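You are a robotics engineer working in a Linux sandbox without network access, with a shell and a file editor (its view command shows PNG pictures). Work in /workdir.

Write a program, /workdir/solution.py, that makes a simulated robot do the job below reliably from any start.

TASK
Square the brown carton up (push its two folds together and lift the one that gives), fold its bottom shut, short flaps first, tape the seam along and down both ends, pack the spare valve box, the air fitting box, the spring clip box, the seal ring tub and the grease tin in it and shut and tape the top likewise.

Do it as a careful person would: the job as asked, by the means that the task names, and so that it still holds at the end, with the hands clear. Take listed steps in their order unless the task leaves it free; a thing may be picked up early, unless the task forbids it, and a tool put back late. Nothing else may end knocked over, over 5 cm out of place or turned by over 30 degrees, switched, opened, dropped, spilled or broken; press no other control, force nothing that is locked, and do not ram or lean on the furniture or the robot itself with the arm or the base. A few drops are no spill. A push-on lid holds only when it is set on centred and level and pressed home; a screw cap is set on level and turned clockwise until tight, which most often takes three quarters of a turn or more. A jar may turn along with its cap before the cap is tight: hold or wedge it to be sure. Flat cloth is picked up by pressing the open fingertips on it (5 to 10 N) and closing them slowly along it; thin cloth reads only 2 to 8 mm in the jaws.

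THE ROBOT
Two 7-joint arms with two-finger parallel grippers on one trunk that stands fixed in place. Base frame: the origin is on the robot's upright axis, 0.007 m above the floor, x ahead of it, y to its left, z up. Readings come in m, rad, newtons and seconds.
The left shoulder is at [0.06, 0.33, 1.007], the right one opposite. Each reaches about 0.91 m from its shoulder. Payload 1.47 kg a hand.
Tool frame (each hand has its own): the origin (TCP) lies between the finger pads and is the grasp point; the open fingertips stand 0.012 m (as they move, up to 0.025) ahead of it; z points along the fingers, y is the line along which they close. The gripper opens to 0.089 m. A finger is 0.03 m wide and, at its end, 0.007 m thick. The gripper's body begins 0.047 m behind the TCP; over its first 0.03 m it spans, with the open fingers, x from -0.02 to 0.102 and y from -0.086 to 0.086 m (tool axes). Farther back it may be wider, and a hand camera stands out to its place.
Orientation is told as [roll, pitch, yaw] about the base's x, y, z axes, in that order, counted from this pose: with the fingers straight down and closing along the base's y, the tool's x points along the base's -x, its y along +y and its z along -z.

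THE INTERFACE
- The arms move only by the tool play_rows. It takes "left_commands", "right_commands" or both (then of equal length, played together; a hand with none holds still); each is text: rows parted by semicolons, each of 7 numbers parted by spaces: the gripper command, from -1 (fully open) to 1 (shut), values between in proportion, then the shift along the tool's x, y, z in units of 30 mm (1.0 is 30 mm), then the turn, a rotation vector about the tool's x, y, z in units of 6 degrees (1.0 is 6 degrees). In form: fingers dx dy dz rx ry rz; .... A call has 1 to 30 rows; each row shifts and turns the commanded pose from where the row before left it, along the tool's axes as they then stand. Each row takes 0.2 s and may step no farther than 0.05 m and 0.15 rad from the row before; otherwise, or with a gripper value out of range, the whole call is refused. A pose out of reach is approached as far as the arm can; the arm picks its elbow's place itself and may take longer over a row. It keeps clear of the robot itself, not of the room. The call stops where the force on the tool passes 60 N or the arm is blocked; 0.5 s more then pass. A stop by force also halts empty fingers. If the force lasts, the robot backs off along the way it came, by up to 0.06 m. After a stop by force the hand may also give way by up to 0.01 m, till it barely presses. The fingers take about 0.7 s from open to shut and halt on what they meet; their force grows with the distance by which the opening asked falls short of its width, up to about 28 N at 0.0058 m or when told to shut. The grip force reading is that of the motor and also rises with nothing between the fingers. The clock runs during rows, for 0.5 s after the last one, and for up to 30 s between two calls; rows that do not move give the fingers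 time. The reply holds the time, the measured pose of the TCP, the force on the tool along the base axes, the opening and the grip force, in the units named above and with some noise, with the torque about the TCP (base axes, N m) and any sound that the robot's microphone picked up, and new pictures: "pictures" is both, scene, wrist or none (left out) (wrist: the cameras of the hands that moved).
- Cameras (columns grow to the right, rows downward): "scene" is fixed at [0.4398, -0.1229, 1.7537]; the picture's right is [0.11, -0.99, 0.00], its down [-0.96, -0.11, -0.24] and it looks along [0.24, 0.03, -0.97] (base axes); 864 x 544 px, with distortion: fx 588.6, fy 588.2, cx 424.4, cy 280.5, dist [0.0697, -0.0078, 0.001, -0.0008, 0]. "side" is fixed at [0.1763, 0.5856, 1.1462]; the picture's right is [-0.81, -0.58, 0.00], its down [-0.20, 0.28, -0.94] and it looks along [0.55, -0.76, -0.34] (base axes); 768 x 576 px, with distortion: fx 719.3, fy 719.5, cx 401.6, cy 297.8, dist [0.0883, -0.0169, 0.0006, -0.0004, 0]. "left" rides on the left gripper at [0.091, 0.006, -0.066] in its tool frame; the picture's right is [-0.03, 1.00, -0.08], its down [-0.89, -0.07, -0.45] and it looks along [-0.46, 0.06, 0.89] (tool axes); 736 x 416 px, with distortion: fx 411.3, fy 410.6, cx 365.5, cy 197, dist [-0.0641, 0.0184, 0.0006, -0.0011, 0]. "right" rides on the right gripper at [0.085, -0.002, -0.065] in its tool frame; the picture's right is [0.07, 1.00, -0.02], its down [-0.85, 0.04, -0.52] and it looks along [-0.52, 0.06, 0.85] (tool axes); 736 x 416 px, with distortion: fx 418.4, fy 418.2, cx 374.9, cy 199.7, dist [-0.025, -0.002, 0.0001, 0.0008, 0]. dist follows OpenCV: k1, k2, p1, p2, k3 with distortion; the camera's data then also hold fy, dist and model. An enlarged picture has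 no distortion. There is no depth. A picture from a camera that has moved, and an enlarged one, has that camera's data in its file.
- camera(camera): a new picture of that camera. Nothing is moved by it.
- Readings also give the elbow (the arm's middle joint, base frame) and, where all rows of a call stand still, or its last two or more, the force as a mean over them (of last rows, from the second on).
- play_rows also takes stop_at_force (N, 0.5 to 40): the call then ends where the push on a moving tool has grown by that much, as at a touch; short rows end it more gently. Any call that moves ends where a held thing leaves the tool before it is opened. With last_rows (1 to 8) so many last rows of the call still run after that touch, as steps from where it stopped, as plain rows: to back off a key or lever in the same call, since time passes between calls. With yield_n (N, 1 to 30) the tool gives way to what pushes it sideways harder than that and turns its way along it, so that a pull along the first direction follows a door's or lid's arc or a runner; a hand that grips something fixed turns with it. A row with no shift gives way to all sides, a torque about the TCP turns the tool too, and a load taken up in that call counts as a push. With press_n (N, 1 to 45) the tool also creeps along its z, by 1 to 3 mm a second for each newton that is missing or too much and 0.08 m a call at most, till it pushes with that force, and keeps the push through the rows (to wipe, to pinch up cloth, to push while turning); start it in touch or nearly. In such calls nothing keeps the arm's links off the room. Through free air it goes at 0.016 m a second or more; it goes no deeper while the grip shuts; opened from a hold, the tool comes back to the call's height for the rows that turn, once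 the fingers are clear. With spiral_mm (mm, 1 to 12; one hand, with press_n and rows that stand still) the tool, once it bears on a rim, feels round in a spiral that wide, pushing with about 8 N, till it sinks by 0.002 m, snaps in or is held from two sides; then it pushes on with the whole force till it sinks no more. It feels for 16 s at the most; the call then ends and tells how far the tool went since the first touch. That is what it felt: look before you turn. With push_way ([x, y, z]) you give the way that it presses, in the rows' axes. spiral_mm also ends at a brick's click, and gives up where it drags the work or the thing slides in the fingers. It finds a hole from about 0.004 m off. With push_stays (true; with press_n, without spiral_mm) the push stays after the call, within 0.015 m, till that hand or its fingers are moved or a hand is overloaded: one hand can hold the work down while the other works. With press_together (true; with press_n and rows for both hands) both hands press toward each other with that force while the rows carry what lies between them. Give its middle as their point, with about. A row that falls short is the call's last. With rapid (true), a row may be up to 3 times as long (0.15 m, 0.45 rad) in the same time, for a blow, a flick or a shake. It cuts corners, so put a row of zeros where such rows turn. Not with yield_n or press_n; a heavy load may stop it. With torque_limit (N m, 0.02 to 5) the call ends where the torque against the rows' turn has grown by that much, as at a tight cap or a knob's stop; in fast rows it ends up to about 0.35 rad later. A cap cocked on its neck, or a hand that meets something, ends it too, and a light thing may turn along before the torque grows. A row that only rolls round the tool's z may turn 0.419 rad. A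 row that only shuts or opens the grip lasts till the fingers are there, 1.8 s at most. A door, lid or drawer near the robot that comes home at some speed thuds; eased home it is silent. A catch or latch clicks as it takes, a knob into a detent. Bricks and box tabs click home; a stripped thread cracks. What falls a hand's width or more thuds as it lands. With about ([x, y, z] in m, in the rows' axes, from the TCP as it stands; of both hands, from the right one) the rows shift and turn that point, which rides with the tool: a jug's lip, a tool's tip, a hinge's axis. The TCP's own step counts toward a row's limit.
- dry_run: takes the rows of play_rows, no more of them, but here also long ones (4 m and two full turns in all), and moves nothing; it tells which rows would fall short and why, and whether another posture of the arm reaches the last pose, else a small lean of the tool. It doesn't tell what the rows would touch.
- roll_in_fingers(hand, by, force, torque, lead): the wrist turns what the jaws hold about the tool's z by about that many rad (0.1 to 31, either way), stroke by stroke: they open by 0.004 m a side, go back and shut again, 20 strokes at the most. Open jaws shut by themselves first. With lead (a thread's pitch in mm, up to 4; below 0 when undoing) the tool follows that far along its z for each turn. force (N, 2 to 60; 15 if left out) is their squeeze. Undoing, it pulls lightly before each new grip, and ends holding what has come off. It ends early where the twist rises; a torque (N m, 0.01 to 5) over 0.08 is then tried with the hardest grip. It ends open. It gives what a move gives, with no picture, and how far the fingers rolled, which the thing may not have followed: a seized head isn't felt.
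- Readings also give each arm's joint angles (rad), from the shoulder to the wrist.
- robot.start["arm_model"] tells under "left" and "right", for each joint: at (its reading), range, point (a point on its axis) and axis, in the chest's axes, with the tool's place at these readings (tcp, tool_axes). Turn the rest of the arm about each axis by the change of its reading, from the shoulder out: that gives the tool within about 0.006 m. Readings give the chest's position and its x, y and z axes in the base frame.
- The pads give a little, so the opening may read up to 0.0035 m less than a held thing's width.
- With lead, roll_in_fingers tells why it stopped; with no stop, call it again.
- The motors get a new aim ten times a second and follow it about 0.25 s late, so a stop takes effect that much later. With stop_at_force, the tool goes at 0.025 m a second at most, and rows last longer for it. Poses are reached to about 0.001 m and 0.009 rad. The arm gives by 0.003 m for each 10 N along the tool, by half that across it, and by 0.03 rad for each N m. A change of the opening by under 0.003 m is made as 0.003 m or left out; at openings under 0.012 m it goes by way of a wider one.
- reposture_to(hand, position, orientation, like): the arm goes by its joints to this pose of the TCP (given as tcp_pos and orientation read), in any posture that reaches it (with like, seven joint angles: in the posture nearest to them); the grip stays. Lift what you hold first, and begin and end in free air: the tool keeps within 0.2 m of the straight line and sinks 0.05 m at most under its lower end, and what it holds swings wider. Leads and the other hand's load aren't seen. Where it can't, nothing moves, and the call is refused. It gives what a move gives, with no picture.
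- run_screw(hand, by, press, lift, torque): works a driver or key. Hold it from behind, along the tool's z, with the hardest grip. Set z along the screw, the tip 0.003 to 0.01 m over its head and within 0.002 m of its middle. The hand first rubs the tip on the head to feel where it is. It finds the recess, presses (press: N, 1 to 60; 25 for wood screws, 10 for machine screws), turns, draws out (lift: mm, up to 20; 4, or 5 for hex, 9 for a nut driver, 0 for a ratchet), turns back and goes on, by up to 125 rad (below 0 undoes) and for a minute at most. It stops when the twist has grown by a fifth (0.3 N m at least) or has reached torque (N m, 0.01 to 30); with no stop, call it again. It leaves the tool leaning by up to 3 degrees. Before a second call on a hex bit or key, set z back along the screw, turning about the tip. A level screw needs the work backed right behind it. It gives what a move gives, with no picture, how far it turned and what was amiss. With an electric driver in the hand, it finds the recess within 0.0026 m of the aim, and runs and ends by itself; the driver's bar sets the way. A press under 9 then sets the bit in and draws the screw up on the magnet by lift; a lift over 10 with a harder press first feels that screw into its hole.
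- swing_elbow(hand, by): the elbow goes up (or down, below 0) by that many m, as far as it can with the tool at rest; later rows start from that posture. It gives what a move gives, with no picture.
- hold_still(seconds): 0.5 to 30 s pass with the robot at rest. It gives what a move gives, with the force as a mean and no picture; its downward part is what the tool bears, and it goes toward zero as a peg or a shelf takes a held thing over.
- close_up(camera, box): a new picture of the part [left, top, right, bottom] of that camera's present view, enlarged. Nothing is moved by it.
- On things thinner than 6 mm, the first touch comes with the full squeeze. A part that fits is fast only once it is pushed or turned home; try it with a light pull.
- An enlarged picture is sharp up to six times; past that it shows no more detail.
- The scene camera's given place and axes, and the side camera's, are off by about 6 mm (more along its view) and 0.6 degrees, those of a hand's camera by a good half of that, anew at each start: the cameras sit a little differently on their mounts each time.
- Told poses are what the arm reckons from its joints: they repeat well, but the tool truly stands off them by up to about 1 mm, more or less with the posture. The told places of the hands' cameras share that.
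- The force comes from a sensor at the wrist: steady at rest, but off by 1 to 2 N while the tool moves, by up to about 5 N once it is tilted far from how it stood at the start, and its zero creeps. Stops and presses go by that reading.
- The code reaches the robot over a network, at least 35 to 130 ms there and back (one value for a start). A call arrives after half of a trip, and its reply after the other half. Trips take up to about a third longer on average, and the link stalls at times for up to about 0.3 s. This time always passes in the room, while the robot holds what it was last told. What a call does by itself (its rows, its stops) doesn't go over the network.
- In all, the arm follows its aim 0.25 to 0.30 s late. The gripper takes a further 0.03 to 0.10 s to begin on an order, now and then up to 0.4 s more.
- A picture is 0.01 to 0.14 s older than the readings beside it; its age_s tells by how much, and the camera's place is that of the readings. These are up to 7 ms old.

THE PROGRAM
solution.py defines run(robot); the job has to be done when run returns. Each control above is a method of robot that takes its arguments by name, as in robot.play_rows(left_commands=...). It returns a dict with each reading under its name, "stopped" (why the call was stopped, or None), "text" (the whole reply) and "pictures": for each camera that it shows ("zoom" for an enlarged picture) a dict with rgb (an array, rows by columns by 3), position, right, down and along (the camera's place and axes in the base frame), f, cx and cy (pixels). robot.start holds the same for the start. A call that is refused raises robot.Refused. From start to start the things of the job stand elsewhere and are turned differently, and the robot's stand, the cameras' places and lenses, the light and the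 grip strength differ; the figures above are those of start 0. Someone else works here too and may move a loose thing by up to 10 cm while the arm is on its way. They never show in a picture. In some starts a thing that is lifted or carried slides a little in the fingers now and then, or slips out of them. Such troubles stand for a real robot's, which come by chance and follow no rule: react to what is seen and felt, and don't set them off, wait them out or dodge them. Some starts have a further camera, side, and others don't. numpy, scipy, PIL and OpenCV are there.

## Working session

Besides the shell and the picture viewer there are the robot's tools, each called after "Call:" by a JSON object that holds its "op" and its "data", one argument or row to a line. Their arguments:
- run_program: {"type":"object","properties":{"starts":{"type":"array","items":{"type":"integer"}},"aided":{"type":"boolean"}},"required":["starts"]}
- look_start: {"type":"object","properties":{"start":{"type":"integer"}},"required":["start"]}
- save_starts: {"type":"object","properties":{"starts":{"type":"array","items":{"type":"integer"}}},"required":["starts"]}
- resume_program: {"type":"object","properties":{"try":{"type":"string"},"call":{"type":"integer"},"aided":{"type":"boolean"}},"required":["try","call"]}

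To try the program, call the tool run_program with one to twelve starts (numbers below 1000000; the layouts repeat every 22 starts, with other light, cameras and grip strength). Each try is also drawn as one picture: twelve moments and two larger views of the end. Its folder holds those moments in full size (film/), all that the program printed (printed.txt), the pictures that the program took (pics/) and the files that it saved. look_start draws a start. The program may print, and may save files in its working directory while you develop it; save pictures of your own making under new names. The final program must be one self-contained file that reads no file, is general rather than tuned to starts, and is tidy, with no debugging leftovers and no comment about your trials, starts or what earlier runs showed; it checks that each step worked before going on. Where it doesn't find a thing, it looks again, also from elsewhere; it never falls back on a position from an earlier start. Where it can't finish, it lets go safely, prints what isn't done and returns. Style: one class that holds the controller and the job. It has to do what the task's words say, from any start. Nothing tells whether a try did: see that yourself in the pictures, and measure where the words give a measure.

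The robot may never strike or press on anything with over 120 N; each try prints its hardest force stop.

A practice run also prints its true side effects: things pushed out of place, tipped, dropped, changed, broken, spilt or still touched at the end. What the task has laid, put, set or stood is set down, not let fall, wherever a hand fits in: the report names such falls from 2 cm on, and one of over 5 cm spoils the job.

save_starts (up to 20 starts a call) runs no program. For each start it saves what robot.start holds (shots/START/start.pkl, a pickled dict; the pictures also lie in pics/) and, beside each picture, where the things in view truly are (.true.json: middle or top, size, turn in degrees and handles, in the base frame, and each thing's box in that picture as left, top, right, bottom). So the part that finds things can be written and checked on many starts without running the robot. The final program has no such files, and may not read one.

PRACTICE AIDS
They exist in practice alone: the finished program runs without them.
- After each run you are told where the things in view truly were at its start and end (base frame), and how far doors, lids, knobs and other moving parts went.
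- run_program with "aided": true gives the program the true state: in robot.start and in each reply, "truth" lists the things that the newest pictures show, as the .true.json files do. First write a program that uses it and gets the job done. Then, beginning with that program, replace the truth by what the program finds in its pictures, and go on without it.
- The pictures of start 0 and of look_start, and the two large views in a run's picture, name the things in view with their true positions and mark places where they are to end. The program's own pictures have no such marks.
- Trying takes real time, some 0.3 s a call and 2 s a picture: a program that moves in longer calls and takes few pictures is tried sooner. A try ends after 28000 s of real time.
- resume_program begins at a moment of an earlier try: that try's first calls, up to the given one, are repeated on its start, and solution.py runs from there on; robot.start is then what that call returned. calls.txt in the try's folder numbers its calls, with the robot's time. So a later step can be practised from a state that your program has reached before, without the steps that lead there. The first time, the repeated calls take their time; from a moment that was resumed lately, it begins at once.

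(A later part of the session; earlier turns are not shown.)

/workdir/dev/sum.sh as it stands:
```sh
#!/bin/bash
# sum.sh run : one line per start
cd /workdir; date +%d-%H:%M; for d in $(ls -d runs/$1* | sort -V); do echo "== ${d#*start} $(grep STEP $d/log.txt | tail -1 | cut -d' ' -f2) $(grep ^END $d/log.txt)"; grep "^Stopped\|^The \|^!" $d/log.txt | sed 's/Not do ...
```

Call:
{"op": "run_program", "data": {
  "starts": [179,181,182,186,187,188,189,190,191,192,193,194]
}}

```text
start 179: the program ran to its end; ended at 1134 s after 633 calls; force stops 0; side effects: none; picture: runs/066_start179/film.png
truly, at the start (base frame, m): brown carton middle [0.604, -0.178, 0.767], turned -80.0 degrees; spare valve box middle [0.744, 0.094, 0.784], turned 97.0 degrees; brown carton inside top [0.56, -0.186, 0.854], turned -80.0 degrees; air fitting box middle [0.654, 0.263, 0.782], turned 143.0 degrees; spring clip box middle [0.85, 0.013, 0.78], turned -87.0 degrees; seal ring tub middle [0.711, -0.014, 0.786], turned -29.0 degrees; grease tin middle [0.6, 0.112, 0.781], turned 72.0 degrees; brown carton left bottom flap middle [0.509, -0.16, 0.774], turned to 0.0 degrees (shut 90.0, open 0.0); brown carton front bottom flap middle [0.511, -0.195, 0.767], turned to 0.0 degrees (shut 90.0, open 0.0); brown carton back bottom flap middle [0.542, -0.362, 0.777], turned to 0.0 degrees (shut 90.0, open 0.0); brown carton right bottom flap middle [0.552, -0.396, 0.77], turned to -0.0 degrees (shut 90.0, open 0.0); brown carton left wall middle [0.597, -0.144, 0.774], turned to 2.0 degrees (shut 90.0, open 0.0); brown carton back wall middle [0.634, -0.346, 0.777], turned to 178.0 degrees (shut 90.0, open 0.0); brown carton right wall middle [0.64, -0.38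, 0.77], turned to 2.0 degrees (shut 90.0, open 0.0); brown carton left top flap middle [0.686, -0.128, 0.774], turned to 0.0 degrees (shut 90.0, open 0.0); brown carton front top flap middle [0.696, -0.162, 0.767], turned to 0.0 degrees (shut 90.0, open 0.0)
truly, at the end (base frame, m): brown carton middle [0.699, 0.021, 0.818], turned -30.0 degrees
truly, parts that move: brown carton left bottom flap turns from 90 (shut) to 0 (open) degrees: 0 at the start, 0 to 98.6 on the way, 89.7 at the end; brown carton front bottom flap turns from 90 (shut) to 0 (open) degrees: 0 at the start, -0.7 to 90.3 on the way, 90 at the end; brown carton back bottom flap turns from 90 (shut) to 0 (open) degrees: 0 at the start, 0 to 90.3 on the way, 90 at the end; brown carton right bottom flap turns from 90 (shut) to 0 (open) degrees: -0 at the start, -0 to 94.9 on the way, 89.7 at the end; brown carton left wall turns from 90 (shut) to 0 (open) degrees: 2 at the start, 2 to 108.8 on the way, 88.9 at the end; brown carton back wall turns from 90 (shut) to 0 (open) degrees: 178 at the start, 45.3 to 178 on the way, 91.1 at the end; brown carton right wall turns from 90 (shut) to 0 (open) degrees: 2 at the start, 2 to 134.7 on the way, 88.9 at the end; brown carton left top flap turns from 90 (shut) to 0 (open) degrees: 0 at the start, 0 to 100.1 on the way, 90 at the end

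start 181: the program ran to its end; ended at 866 s after 474 calls; force stops 0; side effects: none; picture: runs/066_start181/film.png
truly, at the start (base frame, m): brown carton middle [0.663, -0.175, 0.756], turned -91.0 degrees; spare valve box middle [0.772, 0.034, 0.773], turned -79.0 degrees; brown carton inside top [0.619, -0.174, 0.842], turned -91.0 degrees; air fitting box middle [0.633, 0.183, 0.771], turned 152.0 degrees; spring clip box middle [0.743, 0.247, 0.769], turned 14.0 degrees; seal ring tub middle [0.865, 0.065, 0.774], turned -72.0 degrees; grease tin middle [0.669, 0.041, 0.771], turned 139.0 degrees; brown carton back bottom flap middle [0.565, -0.343, 0.765], turned to 0.0 degrees (shut 90.0, open 0.0); brown carton front bottom flap middle [0.569, -0.173, 0.756], turned to 0.0 degrees (shut 90.0, open 0.0); brown carton left bottom flap middle [0.574, -0.138, 0.762], turned to 0.0 degrees (shut 90.0, open 0.0); brown carton right bottom flap middle [0.568, -0.378, 0.759], turned to -0.0 degrees (shut 90.0, open 0.0); brown carton back wall middle [0.659, -0.345, 0.765], turned to 178.0 degrees (shut 90.0, open 0.0); brown carton left wall middle [0.664, -0.14, 0.762], turned to 2.0 degrees (shut 90.0, open 0.0); brown carton right wall middle [0.658, -0.38, 0.759], turned to 2.0 degrees (shut 90.0, open 0.0)
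truly, at the end (base frame, m): brown carton middle [0.724, 0.031, 0.806], turned -29.0 degrees; spare valve box middle [0.597, -0.069, 0.78], turned -29.0 degrees; air fitting box middle [0.756, -0.047, 0.778], turned -176.0 degrees; spring clip box middle [0.696, -0.118, 0.776], turned -27.0 degrees; grease tin middle [0.624, 0.004, 0.778], turned 104.0 degrees
truly, parts that move: brown carton back bottom flap turns from 90 (shut) to 0 (open) degrees: 0 at the start, 0 to 90.3 on the way, 90 at the end; brown carton front bottom flap turns from 90 (shut) to 0 (open) degrees: 0 at the start, -1 to 90.3 on the way, 90 at the end; brown carton left bottom flap turns from 90 (shut) to 0 (open) degrees: 0 at the start, 0 to 99.2 on the way, 89.7 at the end; brown carton right bottom flap turns from 90 (shut) to 0 (open) degrees: -0 at the start, -0 to 95.8 on the way, 89.7 at the end; brown carton back wall turns from 90 (shut) to 0 (open) degrees: 178 at the start, 45 to 178 on the way, 91.1 at the end; brown carton left wall turns from 90 (shut) to 0 (open) degrees: 2 at the start, 2 to 108.7 on the way, 88.9 at the end; brown carton right wall turns from 90 (shut) to 0 (open) degrees: 2 at the start, 2 to 135 on the way, 88.9 at the end; brown carton right top flap turns from 90 (shut) to 0 (open) degrees: -0 at the start, -0 to 96.2 on the way, 90 at the end

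start 182: the program ran to its end; ended at 947 s after 497 calls; force stops 0; side effects: none; picture: runs/066_start182/film.png
truly, at the start (base frame, m): brown carton middle [0.625, -0.194, 0.76], turned -90.0 degrees; spare valve box middle [0.842, 0.072, 0.777], turned 94.0 degrees; brown carton inside top [0.58, -0.194, 0.846], turned -90.0 degrees; air fitting box middle [0.707, 0.04, 0.775], turned -87.0 degrees; spring clip box middle [0.549, 0.004, 0.773], turned -69.0 degrees; seal ring tub middle [0.748, 0.195, 0.777], turned -81.0 degrees; grease tin middle [0.588, 0.253, 0.774], turned -77.0 degrees; brown carton left bottom flap middle [0.535, -0.16, 0.767], turned to 0.0 degrees (shut 90.0, open 0.0); brown carton front bottom flap middle [0.531, -0.195, 0.76], turned to 0.0 degrees (shut 90.0, open 0.0); brown carton left wall middle [0.625, -0.159, 0.767], turned to 2.0 degrees (shut 90.0, open 0.0); brown carton back bottom flap middle [0.532, -0.365, 0.769], turned to 0.0 degrees (shut 90.0, open 0.0); brown carton back wall middle [0.626, -0.364, 0.769], turned to 178.0 degrees (shut 90.0, open 0.0); brown carton left top flap middle [0.715, -0.158, 0.767], turned to 0.0 degrees (shut 90.0, open 0.0); brown carton front top flap middle [0.719, -0.193, 0.76], turned to 0.0 degrees (shut 90.0, open 0.0)
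truly, at the end (base frame, m): brown carton middle [0.653, -0.013, 0.81], turned -28.0 degrees; spare valve box middle [0.534, -0.118, 0.785], turned 152.0 degrees; air fitting box middle [0.687, -0.092, 0.783], turned 6.0 degrees; spring clip box middle [0.63, -0.165, 0.78], turned -24.0 degrees; seal ring tub middle [0.607, -0.081, 0.78], turned -51.0 degrees; grease tin middle [0.555, -0.045, 0.781], turned -130.0 degrees
truly, parts that move: brown carton left bottom flap turns from 90 (shut) to 0 (open) degrees: 0 at the start, 0 to 97.9 on the way, 89.7 at the end; brown carton front bottom flap turns from 90 (shut) to 0 (open) degrees: 0 at the start, -0.2 to 90.3 on the way, 90 at the end; brown carton left wall turns from 90 (shut) to 0 (open) degrees: 2 at the start, 2 to 135 on the way, 88.7 at the end; brown carton back bottom flap turns from 90 (shut) to 0 (open) degrees: 0 at the start, 0 to 90.3 on the way, 90 at the end; brown carton back wall turns from 90 (shut) to 0 (open) degrees: 178 at the start, 45 to 178 on the way, 91.3 at the end; brown carton left top flap turns from 90 (shut) to 0 (open) degrees: 0 at the start, 0 to 99.7 on the way, 90 at the end; brown carton front top flap turns from 90 (shut) to 0 (open) degrees: 0 at the start, -0.4 to 90.3 on the way, 90.3 at the end; brown carton right bottom flap turns from 90 (shut) to 0 (open) degrees: -0 at the start, -0 to 96.6 on the way, 89.7 at the end

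start 186: the program ran to its end; ended at 982 s after 499 calls; force stops 0; side effects: none; picture: runs/066_start186/film.png
truly, at the start (base frame, m): brown carton middle [0.678, -0.21, 0.764], turned -88.0 degrees; spare valve box middle [0.81, 0.168, 0.783], turned 152.0 degrees; brown carton inside top [0.633, -0.211, 0.851], turned -88.0 degrees; air fitting box middle [0.624, 0.164, 0.781], turned 35.0 degrees; spring clip box middle [0.648, -0.023, 0.779], turned 57.0 degrees; seal ring tub middle [0.779, 0.014, 0.783], turned 77.0 degrees; grease tin middle [0.701, 0.076, 0.778], turned 1.0 degrees; brown carton back bottom flap middle [0.59, -0.383, 0.774], turned to 0.0 degrees (shut 90.0, open 0.0); brown carton front bottom flap middle [0.584, -0.213, 0.764], turned to 0.0 degrees (shut 90.0, open 0.0); brown carton left bottom flap middle [0.587, -0.178, 0.771], turned to 0.0 degrees (shut 90.0, open 0.0); brown carton right bottom flap middle [0.595, -0.418, 0.767], turned to -0.0 degrees (shut 90.0, open 0.0); brown carton back wall middle [0.684, -0.379, 0.774], turned to 178.0 degrees (shut 90.0, open 0.0); brown carton left wall middle [0.676, -0.175, 0.771], turned to 2.0 degrees (shut 90.0, open 0.0); brown carton right wall middle [0.685, -0.415, 0.767], turned to 2.0 degrees (shut 90.0, open 0.0)
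truly, at the end (base frame, m): brown carton middle [0.693, 0.024, 0.815], turned -30.0 degrees; spring clip box middle [0.66, -0.123, 0.786], turned -26.0 degrees; grease tin middle [0.598, 0.008, 0.785], turned -45.0 degrees
truly, parts that move: brown carton back bottom flap turns from 90 (shut) to 0 (open) degrees: 0 at the start, -2.3 to 90.3 on the way, 90 at the end; brown carton front bottom flap turns from 90 (shut) to 0 (open) degrees: 0 at the start, -3.2 to 90.3 on the way, 90 at the end; brown carton left bottom flap turns from 90 (shut) to 0 (open) degrees: 0 at the start, 0 to 94.9 on the way, 89.7 at the end; brown carton right bottom flap turns from 90 (shut) to 0 (open) degrees: -0 at the start, -0 to 95.9 on the way, 89.7 at the end; brown carton back wall turns from 90 (shut) to 0 (open) degrees: 178 at the start, 45.3 to 178 on the way, 90.1 at the end; brown carton left wall turns from 90 (shut) to 0 (open) degrees: 2 at the start, 2 to 103.4 on the way, 89.9 at the end; brown carton right wall turns from 90 (shut) to 0 (open) degrees: 2 at the start, 2 to 134.7 on the way, 89.9 at the end; brown carton right top flap turns from 90 (shut) to 0 (open) degrees: -0 at the start, -0 to 95.4 on the way, 90 at the end

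start 187: the program ran to its end; ended at 1083 s after 561 calls; force stops 0; side effects: none; picture: runs/066_start187/film.png
truly, at the start (base frame, m): brown carton middle [0.634, -0.319, 0.765], turned -95.0 degrees; spare valve box middle [0.686, -0.008, 0.783], turned 0.0 degrees; brown carton inside top [0.59, -0.315, 0.852], turned -95.0 degrees; air fitting box middle [0.696, 0.098, 0.781], turned 49.0 degrees; spring clip box middle [0.763, -0.106, 0.779], turned -114.0 degrees; seal ring tub middle [0.56, 0.04, 0.782], turned -151.0 degrees; grease tin middle [0.598, -0.127, 0.78], turned 39.0 degrees; brown carton back bottom flap middle [0.525, -0.48, 0.775], turned to 0.0 degrees (shut 90.0, open 0.0); brown carton right bottom flap middle [0.525, -0.515, 0.768], turned to -0.0 degrees (shut 90.0, open 0.0); brown carton back wall middle [0.618, -0.489, 0.775], turned to 178.0 degrees (shut 90.0, open 0.0); brown carton front bottom flap middle [0.541, -0.311, 0.765], turned to 0.0 degrees (shut 90.0, open 0.0); brown carton left bottom flap middle [0.548, -0.276, 0.772], turned to 0.0 degrees (shut 90.0, open 0.0); brown carton right wall middle [0.615, -0.524, 0.768], turned to 2.0 degrees (shut 90.0, open 0.0); brown carton left wall middle [0.637, -0.284, 0.772], turned to 2.0 degrees (shut 90.0, open 0.0); brown carton back top flap middle [0.711, -0.497, 0.775], turned to 0.0 degrees (shut 90.0, open 0.0); brown carton right top flap middle [0.704, -0.532, 0.768], turned to -0.0 degrees (shut 90.0, open 0.0)
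truly, at the end (base frame, m): brown carton middle [0.661, -0.018, 0.816], turned -30.0 degrees; spare valve box middle [0.537, -0.117, 0.79], turned -30.0 degrees; spring clip box middle [0.633, -0.167, 0.786], turned -26.0 degrees; grease tin middle [0.562, -0.044, 0.787], turned 17.0 degrees
truly, parts that move: brown carton back bottom flap turns from 90 (shut) to 0 (open) degrees: 0 at the start, 0 to 90.3 on the way, 90 at the end; brown carton right bottom flap turns from 90 (shut) to 0 (open) degrees: -0 at the start, -0.1 to 95.4 on the way, 89.7 at the end; brown carton back wall turns from 90 (shut) to 0 (open) degrees: 178 at the start, 45 to 178 on the way, 90.9 at the end; brown carton front bottom flap turns from 90 (shut) to 0 (open) degrees: 0 at the start, -1.2 to 90.3 on the way, 90 at the end; brown carton left bottom flap turns from 90 (shut) to 0 (open) degrees: 0 at the start, 0 to 100.1 on the way, 89.7 at the end; brown carton right wall turns from 90 (shut) to 0 (open) degrees: 2 at the start, 2 to 135 on the way, 89.1 at the end; brown carton left wall turns from 90 (shut) to 0 (open) degrees: 2 at the start, 2 to 108.9 on the way, 89.1 at the end; brown carton back top flap turns from 90 (shut) to 0 (open) degrees: 0 at the start, 0 to 90.3 on the way, 90.2 at the end

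start 188: the program ran to its end; ended at 985 s after 531 calls; force stops 0; side effects: none; picture: runs/066_start188/film.png
truly, at the start (base frame, m): brown carton middle [0.61, -0.209, 0.767], turned -71.0 degrees; spare valve box middle [0.7, 0.228, 0.785], turned 88.0 degrees; brown carton inside top [0.567, -0.224, 0.854], turned -71.0 degrees; air fitting box middle [0.608, 0.255, 0.783], turned -54.0 degrees; spring clip box middle [0.739, 0.089, 0.781], turned -70.0 degrees; seal ring tub middle [0.602, 0.034, 0.785], turned -11.0 degrees; grease tin middle [0.558, 0.116, 0.782], turned 151.0 degrees; brown carton left bottom flap middle [0.513, -0.206, 0.774], turned to 0.0 degrees (shut 90.0, open 0.0); brown carton front bottom flap middle [0.521, -0.24, 0.767], turned to 0.0 degrees (shut 90.0, open 0.0); brown carton left wall middle [0.598, -0.176, 0.774], turned to 2.0 degrees (shut 90.0, open 0.0); brown carton back bottom flap middle [0.578, -0.4, 0.777], turned to 0.0 degrees (shut 90.0, open 0.0); brown carton left top flap middle [0.683, -0.146, 0.774], turned to 0.0 degrees (shut 90.0, open 0.0); brown carton front top flap middle [0.698, -0.178, 0.767], turned to 0.0 degrees (shut 90.0, open 0.0); brown carton back wall middle [0.666, -0.369, 0.777], turned to 178.0 degrees (shut 90.0, open 0.0); brown carton right bottom flap middle [0.593, -0.432, 0.77], turned to -0.0 degrees (shut 90.0, open 0.0); brown carton right wall middle [0.678, -0.402, 0.77], turned to 2.0 degrees (shut 90.0, open 0.0)
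truly, at the end (base frame, m): brown carton middle [0.673, 0.0, 0.818], turned -30.0 degrees
truly, parts that move: brown carton left bottom flap turns from 90 (shut) to 0 (open) degrees: 0 at the start, -0.1 to 100.4 on the way, 89.7 at the end; brown carton front bottom flap turns from 90 (shut) to 0 (open) degrees: 0 at the start, -0.3 to 90.3 on the way, 90 at the end; brown carton left wall turns from 90 (shut) to 0 (open) degrees: 2 at the start, 2 to 109.5 on the way, 89.4 at the end; brown carton back bottom flap turns from 90 (shut) to 0 (open) degrees: 0 at the start, 0 to 90.3 on the way, 90 at the end; brown carton left top flap turns from 90 (shut) to 0 (open) degrees: 0 at the start, 0 to 100.6 on the way, 90 at the end; brown carton front top flap turns from 90 (shut) to 0 (open) degrees: 0 at the start, -0.3 to 90.3 on the way, 90.3 at the end; brown carton back wall turns from 90 (shut) to 0 (open) degrees: 178 at the start, 45 to 178 on the way, 90.6 at the end; brown carton right bottom flap turns from 90 (shut) to 0 (open) degrees: -0 at the start, -0 to 95.8 on the way, 89.7 at the end

start 189: the program ran to its end; ended at 1296 s after 722 calls; force stops 0; side effects: none; picture: runs/066_start189/film.png
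truly, at the start (base frame, m): brown carton middle [0.645, -0.269, 0.762], turned -89.0 degrees; spare valve box middle [0.644, -0.073, 0.779], turned -14.0 degrees; brown carton inside top [0.6, -0.27, 0.849], turned -89.0 degrees; air fitting box middle [0.718, 0.164, 0.777], turned -171.0 degrees; spring clip box middle [0.594, 0.036, 0.775], turned -144.0 degrees; seal ring tub middle [0.539, -0.107, 0.781], turned -43.0 degrees; grease tin middle [0.712, 0.035, 0.777], turned 114.0 degrees; brown carton left bottom flap middle [0.554, -0.236, 0.769], turned to 0.0 degrees (shut 90.0, open 0.0); brown carton front bottom flap middle [0.551, -0.271, 0.762], turned to 0.0 degrees (shut 90.0, open 0.0); brown carton back bottom flap middle [0.555, -0.441, 0.772], turned to 0.0 degrees (shut 90.0, open 0.0); brown carton left wall middle [0.644, -0.234, 0.769], turned to 2.0 degrees (shut 90.0, open 0.0); brown carton back wall middle [0.649, -0.439, 0.772], turned to 178.0 degrees (shut 90.0, open 0.0)
truly, at the end (base frame, m): brown carton middle [0.663, 0.003, 0.813], turned -29.0 degrees
truly, parts that move: brown carton left bottom flap turns from 90 (shut) to 0 (open) degrees: 0 at the start, 0 to 102.7 on the way, 89.7 at the end; brown carton front bottom flap turns from 90 (shut) to 0 (open) degrees: 0 at the start, -0.3 to 90.3 on the way, 90 at the end; brown carton back bottom flap turns from 90 (shut) to 0 (open) degrees: 0 at the start, 0 to 90.3 on the way, 90 at the end; brown carton left wall turns from 90 (shut) to 0 (open) degrees: 2 at the start, 2 to 135 on the way, 88.6 at the end; brown carton back wall turns from 90 (shut) to 0 (open) degrees: 178 at the start, 45 to 178 on the way, 91.4 at the end; brown carton back top flap turns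 from 90 (shut) to 0 (open) degrees: 0 at the start, -0.2 to 90.3 on the way, 90.2 at the end; brown carton front top flap turns from 90 (shut) to 0 (open) degrees: 0 at the start, -0.4 to 90.3 on the way, 90.3 at the end; brown carton left top flap turns from 90 (shut) to 0 (open) degrees: 0 at the start, 0 to 99.9 on the way, 90 at the end

start 190: the program ran to its end; ended at 1058 s after 570 calls; force stops 0; side effects: none; picture: runs/066_start190/film.png
truly, at the start (base frame, m): brown carton middle [0.617, -0.271, 0.76], turned -94.0 degrees; spare valve box middle [0.827, -0.103, 0.776], turned -111.0 degrees; brown carton inside top [0.572, -0.267, 0.846], turned -94.0 degrees; air fitting box middle [0.658, -0.043, 0.774], turned -81.0 degrees; spring clip box middle [0.836, 0.005, 0.772], turned -39.0 degrees; seal ring tub middle [0.527, -0.009, 0.779], turned 26.0 degrees; grease tin middle [0.591, 0.156, 0.773], turned 148.0 degrees; brown carton left bottom flap middle [0.53, -0.229, 0.767], turned to 0.0 degrees (shut 90.0, open 0.0); brown carton front bottom flap middle [0.523, -0.264, 0.76], turned to 0.0 degrees (shut 90.0, open 0.0); brown carton left wall middle [0.62, -0.236, 0.767], turned to 2.0 degrees (shut 90.0, open 0.0); brown carton back bottom flap middle [0.51, -0.433, 0.769], turned to 0.0 degrees (shut 90.0, open 0.0); brown carton right bottom flap middle [0.511, -0.468, 0.763], turned to -0.0 degrees (shut 90.0, open 0.0); brown carton back wall middle [0.604, -0.44, 0.769], turned to 178.0 degrees (shut 90.0, open 0.0); brown carton left top flap middle [0.709, -0.243, 0.767], turned to 0.0 degrees (shut 90.0, open 0.0); brown carton right wall middle [0.601, -0.476, 0.763], turned to 2.0 degrees (shut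 90.0, open 0.0); brown carton front top flap middle [0.71, -0.278, 0.76], turned to 0.0 degrees (shut 90.0, open 0.0)
truly, at the end (base frame, m): brown carton middle [0.65, -0.011, 0.81], turned -28.0 degrees
truly, parts that move: brown carton left bottom flap turns from 90 (shut) to 0 (open) degrees: 0 at the start, 0 to 98.8 on the way, 89.7 at the end; brown carton front bottom flap turns from 90 (shut) to 0 (open) degrees: 0 at the start, -0.2 to 90.3 on the way, 90 at the end; brown carton left wall turns from 90 (shut) to 0 (open) degrees: 2 at the start, 2 to 109.3 on the way, 88.7 at the end; brown carton back bottom flap turns from 90 (shut) to 0 (open) degrees: 0 at the start, 0 to 90.3 on the way, 90 at the end; brown carton right bottom flap turns from 90 (shut) to 0 (open) degrees: -0 at the start, -0 to 95.4 on the way, 89.7 at the end; brown carton back wall turns from 90 (shut) to 0 (open) degrees: 178 at the start, 45 to 178 on the way, 91.3 at the end; brown carton left top flap turns from 90 (shut) to 0 (open) degrees: 0 at the start, 0 to 98.1 on the way, 90 at the end; brown carton right wall turns from 90 (shut) to 0 (open) degrees: 2 at the start, 2 to 135 on the way, 88.7 at the end

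start 191: the program ran to its end; ended at 877 s after 467 calls; force stops 0; side effects: none; picture: runs/066_start191/film.png
truly, at the start (base frame, m): brown carton middle [0.695, -0.15, 0.766], turned -95.0 degrees; spare valve box middle [0.619, 0.266, 0.783], turned -74.0 degrees; brown carton inside top [0.65, -0.146, 0.852], turned -95.0 degrees; air fitting box middle [0.541, 0.183, 0.781], turned 19.0 degrees; spring clip box middle [0.651, 0.119, 0.779], turned -48.0 degrees; seal ring tub middle [0.549, 0.089, 0.784], turned 90.0 degrees; grease tin middle [0.818, 0.246, 0.78], turned 179.0 degrees; brown carton front bottom flap middle [0.601, -0.142, 0.766], turned to -0.0 degrees (shut 90.0, open 0.0); brown carton back bottom flap middle [0.587, -0.311, 0.775], turned to 0.0 degrees (shut 90.0, open 0.0); brown carton left bottom flap middle [0.608, -0.107, 0.773], turned to 0.0 degrees (shut 90.0, open 0.0); brown carton right bottom flap middle [0.588, -0.346, 0.769], turned to -0.0 degrees (shut 90.0, open 0.0); brown carton back wall middle [0.68, -0.319, 0.775], turned to 178.0 degrees (shut 90.0, open 0.0); brown carton left wall middle [0.698, -0.115, 0.773], turned to 2.0 degrees (shut 90.0, open 0.0); brown carton left top flap middle [0.787, -0.122, 0.773], turned to 0.0 degrees (shut 90.0, open 0.0)
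truly, at the end (base frame, m): brown carton middle [0.69, 0.022, 0.816], turned -30.0 degrees; spare valve box middle [0.567, -0.079, 0.79], turned -30.0 degrees; brown carton inside top [0.646, -0.053, 0.772], turned -30.0 degrees; air fitting box middle [0.72, -0.058, 0.788], turned 4.0 degrees; spring clip box middle [0.661, -0.128, 0.786], turned -27.0 degrees; seal ring tub middle [0.643, -0.043, 0.787], turned 133.0 degrees; grease tin middle [0.59, -0.004, 0.788], turned 123.0 degrees
truly, parts that move: brown carton front bottom flap turns from 90 (shut) to 0 (open) degrees: -0 at the start, -0.9 to 90.3 on the way, 90 at the end; brown carton back bottom flap turns from 90 (shut) to 0 (open) degrees: 0 at the start, 0 to 90.3 on the way, 90 at the end; brown carton left bottom flap turns from 90 (shut) to 0 (open) degrees: 0 at the start, -0.1 to 98.2 on the way, 89.7 at the end; brown carton right bottom flap turns from 90 (shut) to 0 (open) degrees: -0 at the start, -0 to 96.7 on the way, 89.7 at the end; brown carton back wall turns from 90 (shut) to 0 (open) degrees: 178 at the start, 45 to 178 on the way, 90.6 at the end; brown carton left wall turns from 90 (shut) to 0 (open) degrees: 2 at the start, 2 to 135 on the way, 89.4 at the end; brown carton left top flap turns from 90 (shut) to 0 (open) degrees: 0 at the start, 0 to 97.9 on the way, 90 at the end; brown carton right wall turns from 90 (shut) to 0 (open) degrees: 2 at the start, 2 to 109.1 on the way, 89.4 at the end

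start 192: the program ran to its end; ended at 1003 s after 542 calls; force stops 0; side effects: none; picture: runs/066_start192/film.png
truly, at the start (base frame, m): brown carton middle [0.65, -0.215, 0.768], turned -99.0 degrees; spare valve box middle [0.695, -0.022, 0.784], turned -60.0 degrees; brown carton inside top [0.606, -0.208, 0.855], turned -99.0 degrees; air fitting box middle [0.644, 0.098, 0.782], turned -106.0 degrees; spring clip box middle [0.57, -0.013, 0.781], turned -172.0 degrees; seal ring tub middle [0.802, -0.025, 0.787], turned -97.0 degrees; grease tin middle [0.829, 0.146, 0.784], turned -102.0 degrees; brown carton front bottom flap middle [0.558, -0.2, 0.768], turned to 0.0 degrees (shut 90.0, open 0.0); brown carton left bottom flap middle [0.567, -0.166, 0.775], turned to 0.0 degrees (shut 90.0, open 0.0); brown carton back bottom flap middle [0.53, -0.368, 0.778], turned to 0.0 degrees (shut 90.0, open 0.0); brown carton right bottom flap middle [0.528, -0.403, 0.771], turned to -0.0 degrees (shut 90.0, open 0.0); brown carton left wall middle [0.656, -0.181, 0.775], turned to 2.0 degrees (shut 90.0, open 0.0); brown carton back wall middle [0.622, -0.383, 0.778], turned to 178.0 degrees (shut 90.0, open 0.0); brown carton right wall middle [0.617, -0.418, 0.771], turned to 2.0 degrees (shut 90.0, open 0.0); brown carton left top flap middle [0.745, -0.195, 0.775], turned to 0.0 degrees (shut 90.0, open 0.0); brown carton front top flap middle [0.743, -0.231, 0.768], turned to 0.0 degrees (shut 90.0, open 0.0)
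truly, at the end (base frame, m): brown carton middle [0.684, 0.009, 0.819], turned -30.0 degrees; air fitting box middle [0.718, -0.072, 0.79], turned 4.0 degrees
truly, parts that move: brown carton front bottom flap turns from 90 (shut) to 0 (open) degrees: 0 at the start, -0.8 to 90.3 on the way, 90 at the end; brown carton left bottom flap turns from 90 (shut) to 0 (open) degrees: 0 at the start, 0 to 100.3 on the way, 89.7 at the end; brown carton back bottom flap turns from 90 (shut) to 0 (open) degrees: 0 at the start, 0 to 90.3 on the way, 90 at the end; brown carton right bottom flap turns from 90 (shut) to 0 (open) degrees: -0 at the start, -0 to 96.3 on the way, 89.7 at the end; brown carton left wall turns from 90 (shut) to 0 (open) degrees: 2 at the start, 2 to 108.9 on the way, 89.3 at the end; brown carton back wall turns from 90 (shut) to 0 (open) degrees: 178 at the start, 45.2 to 178 on the way, 90.7 at the end; brown carton right wall turns from 90 (shut) to 0 (open) degrees: 2 at the start, 2 to 134.8 on the way, 89.3 at the end; brown carton left top flap turns from 90 (shut) to 0 (open) degrees: 0 at the start, 0 to 100.1 on the way, 90 at the end

start 193: the program ran to its end; ended at 942 s after 482 calls; force stops 0; side effects: none; picture: runs/066_start193/film.png
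truly, at the start (base frame, m): brown carton middle [0.634, -0.149, 0.754], turned -82.0 degrees; spare valve box middle [0.877, 0.168, 0.771], turned 166.0 degrees; brown carton inside top [0.59, -0.155, 0.841], turned -82.0 degrees; air fitting box middle [0.695, 0.201, 0.769], turned 160.0 degrees; spring clip box middle [0.766, 0.058, 0.767], turned -122.0 degrees; seal ring tub middle [0.581, 0.172, 0.773], turned -144.0 degrees; grease tin middle [0.591, 0.039, 0.768], turned 158.0 degrees; brown carton left bottom flap middle [0.54, -0.127, 0.761], turned to 0.0 degrees (shut 90.0, open 0.0); brown carton front bottom flap middle [0.541, -0.162, 0.754], turned to 0.0 degrees (shut 90.0, open 0.0); brown carton back bottom flap middle [0.564, -0.33, 0.764], turned to 0.0 degrees (shut 90.0, open 0.0); brown carton left wall middle [0.629, -0.115, 0.761], turned to 2.0 degrees (shut 90.0, open 0.0); brown carton right bottom flap middle [0.572, -0.365, 0.757], turned to -0.0 degrees (shut 90.0, open 0.0); brown carton back wall middle [0.657, -0.318, 0.764], turned to 178.0 degrees (shut 90.0, open 0.0); brown carton right wall middle [0.661, -0.353, 0.757], turned to 2.0 degrees (shut 90.0, open 0.0); brown carton left top flap middle [0.718, -0.103, 0.761], turned to 0.0 degrees (shut 90.0, open 0.0); brown carton front top flap middle [0.727, -0.137, 0.754], turned to 0.0 degrees (shut 90.0, open 0.0)
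truly, at the end (base frame, m): brown carton middle [0.701, 0.033, 0.804], turned -28.0 degrees; spare valve box middle [0.578, -0.071, 0.778], turned 152.0 degrees; brown carton inside top [0.661, -0.044, 0.76], turned -28.0 degrees; air fitting box middle [0.734, -0.044, 0.776], turned -175.0 degrees; spring clip box middle [0.674, -0.115, 0.774], turned 155.0 degrees; seal ring tub middle [0.656, -0.031, 0.776], turned -109.0 degrees; grease tin middle [0.603, 0.005, 0.775], turned 126.0 degrees
truly, parts that move: brown carton left bottom flap turns from 90 (shut) to 0 (open) degrees: 0 at the start, 0 to 97 on the way, 89.7 at the end; brown carton front bottom flap turns from 90 (shut) to 0 (open) degrees: 0 at the start, -0.7 to 90.3 on the way, 90 at the end; brown carton back bottom flap turns from 90 (shut) to 0 (open) degrees: 0 at the start, 0 to 90.3 on the way, 90 at the end; brown carton left wall turns from 90 (shut) to 0 (open) degrees: 2 at the start, 2 to 108.8 on the way, 88.9 at the end; brown carton right bottom flap turns from 90 (shut) to 0 (open) degrees: -0 at the start, -0 to 97.7 on the way, 89.7 at the end; brown carton back wall turns from 90 (shut) to 0 (open) degrees: 178 at the start, 45 to 178 on the way, 91.1 at the end; brown carton right wall turns from 90 (shut) to 0 (open) degrees: 2 at the start, 2 to 135 on the way, 88.9 at the end; brown carton left top flap turns from 90 (shut) to 0 (open) degrees: 0 at the start, 0 to 98.5 on the way, 90 at the end

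start 194: the program ran to its end; ended at 892 s after 461 calls; force stops 0; side effects: none; picture: runs/066_start194/film.png
truly, at the start (base frame, m): brown carton middle [0.652, -0.19, 0.768], turned -106.0 degrees; spare valve box middle [0.539, 0.107, 0.786], turned -127.0 degrees; brown carton inside top [0.609, -0.177, 0.855], turned -106.0 degrees; air fitting box middle [0.623, 0.179, 0.784], turned -42.0 degrees; spring clip box middle [0.688, 0.011, 0.782], turned -163.0 degrees; seal ring tub middle [0.759, 0.164, 0.787], turned 33.0 degrees; grease tin middle [0.661, 0.091, 0.782], turned -179.0 degrees; brown carton back bottom flap middle [0.514, -0.326, 0.778], turned to 0.0 degrees (shut 90.0, open 0.0); brown carton right bottom flap middle [0.507, -0.361, 0.771], turned to -0.0 degrees (shut 90.0, open 0.0); brown carton front bottom flap middle [0.562, -0.163, 0.768], turned to 0.0 degrees (shut 90.0, open 0.0); brown carton left bottom flap middle [0.575, -0.131, 0.775], turned to 0.0 degrees (shut 90.0, open 0.0); brown carton back wall middle [0.604, -0.353, 0.778], turned to 178.0 degrees (shut 90.0, open 0.0); brown carton left wall middle [0.661, -0.156, 0.775], turned to 2.0 degrees (shut 90.0, open 0.0); brown carton back top flap middle [0.694, -0.379, 0.778], turned to 0.0 degrees (shut 90.0, open 0.0); brown carton front top flap middle [0.742, -0.216, 0.768], turned to 0.0 degrees (shut 90.0, open 0.0); brown carton left top flap middle [0.748, -0.181, 0.775], turned to 0.0 degrees (shut 90.0, open 0.0)
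truly, at the end (base frame, m): brown carton middle [0.664, -0.018, 0.819], turned -30.0 degrees; spare valve box middle [0.539, -0.117, 0.793], turned 150.0 degrees; brown carton inside top [0.62, -0.093, 0.774], turned -30.0 degrees; air fitting box middle [0.692, -0.098, 0.791], turned 4.0 degrees; spring clip box middle [0.634, -0.167, 0.789], turned 153.0 degrees; seal ring tub middle [0.616, -0.082, 0.791], turned 63.0 degrees; grease tin middle [0.564, -0.042, 0.789], turned 140.0 degrees
truly, parts that move: brown carton back bottom flap turns from 90 (shut) to 0 (open) degrees: 0 at the start, 0 to 90.3 on the way, 90 at the end; brown carton right bottom flap turns from 90 (shut) to 0 (open) degrees: -0 at the start, -0 to 97.8 on the way, 89.7 at the end; brown carton front bottom flap turns from 90 (shut) to 0 (open) degrees: 0 at the start, -0.1 to 90.3 on the way, 90 at the end; brown carton left bottom flap turns from 90 (shut) to 0 (open) degrees: 0 at the start, 0 to 99.9 on the way, 89.7 at the end; brown carton back wall turns from 90 (shut) to 0 (open) degrees: 178 at the start, 45 to 178 on the way, 90.8 at the end; brown carton left wall turns from 90 (shut) to 0 (open) degrees: 2 at the start, 2 to 135 on the way, 89.2 at the end; brown carton back top flap turns from 90 (shut) to 0 (open) degrees: 0 at the start, 0 to 90.3 on the way, 90.2 at the end; brown carton front top flap turns from 90 (shut) to 0 (open) degrees: 0 at the start, -0.9 to 90.3 on the way, 90.3 at the end
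```

```bash
cd /workdir && dev/sum.sh 066; grep -l "leant\|passed its" runs/066*/trace.txt; grep "tape False" runs/066*/log.txt
```

```text
05-00:50
== 179 9 END 633 t 1134
! 82 what the left hand held has slipped out park:1190<put_aside:1098<rearrange:1073
! 440 what the right hand held has slipped out travel:538<lay_strip:1673<tape_seam:1718
! 450 the right arm does not reach [ 0.948 -0.078  0.928] inverse:428<travel:532<drag:575
! 458 the right arm does not reach [ 0.948 -0.079  0.928] inverse:428<travel:532<drag:575
== 181 9 END 474 t 866
! 80 an item was not felt between the fingers grip:1174<pick:1156<put_aside:1097
! 235 a pose was out of reach lay_strip:1704<tape_seam:1718
== 182 9 END 497 t 947
! 300 the fingers do not get round the spare valve box pick:1155<pack_item:1751<pack:1738
== 186 9 END 499 t 982
! 303 what the left hand held has slipped out pick:1157<put_aside:1097<rearrange:1073
== 187 9 END 561 t 1083
! 235 the tape gun sits askew in the fingers measure_gun_in_hand:1555<lay_strip:1674<tape_seam:1718
! 290 what the right hand held has slipped out put_gun_back:1633<tape_seam:1719
== 188 9 END 531 t 985
! 319 what the left hand held has slipped out put_in:1784<pack_item:1752<pack:1738
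! 405 an item was not felt between the fingers grip:1174<pick:1156<pack_item:1751
== 189 9 END 722 t 1296
! 66 what the left hand held has slipped out pick:1157<put_aside:1097<rearrange:1073
! 221 what the right hand held has slipped out travel:538<lay_strip:1673<tape_seam:1718
! 291 what the right hand held has slipped out travel:538<lay_strip:1673<tape_seam:1718
! 475 the fingers do not get round the air fitting box pick:1155<pack_item:1751<pack:1738
! 552 what the right hand held has slipped out travel:538<lay_strip:1673<tape_seam:1718
! 641 the tape gun's handle has slid to the fingertips lay_strip:1678<tape_seam:1718
== 190 9 END 570 t 1058
! 290 what the right hand held has slipped out put_gun_back:1633<tape_seam:1719
! 358 what the left hand held has slipped out pick:1157<pack_item:1751<pack:1738
! 434 what the left hand held has slipped out pick:1157<pack_item:1751<pack:1738
== 191 9 END 467 t 877
== 192 9 END 542 t 1002
! 66 what the left hand held has slipped out pick:1157<put_aside:1097<rearrange:1073
! 340 what the left hand held has slipped out pick:1157<pack_item:1751<pack:1738
! 426 what the left hand held has slipped out put_in:1782<pack_item:1752<pack:1738
== 193 9 END 482 t 942
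== 194 9 END 461 t 892
```

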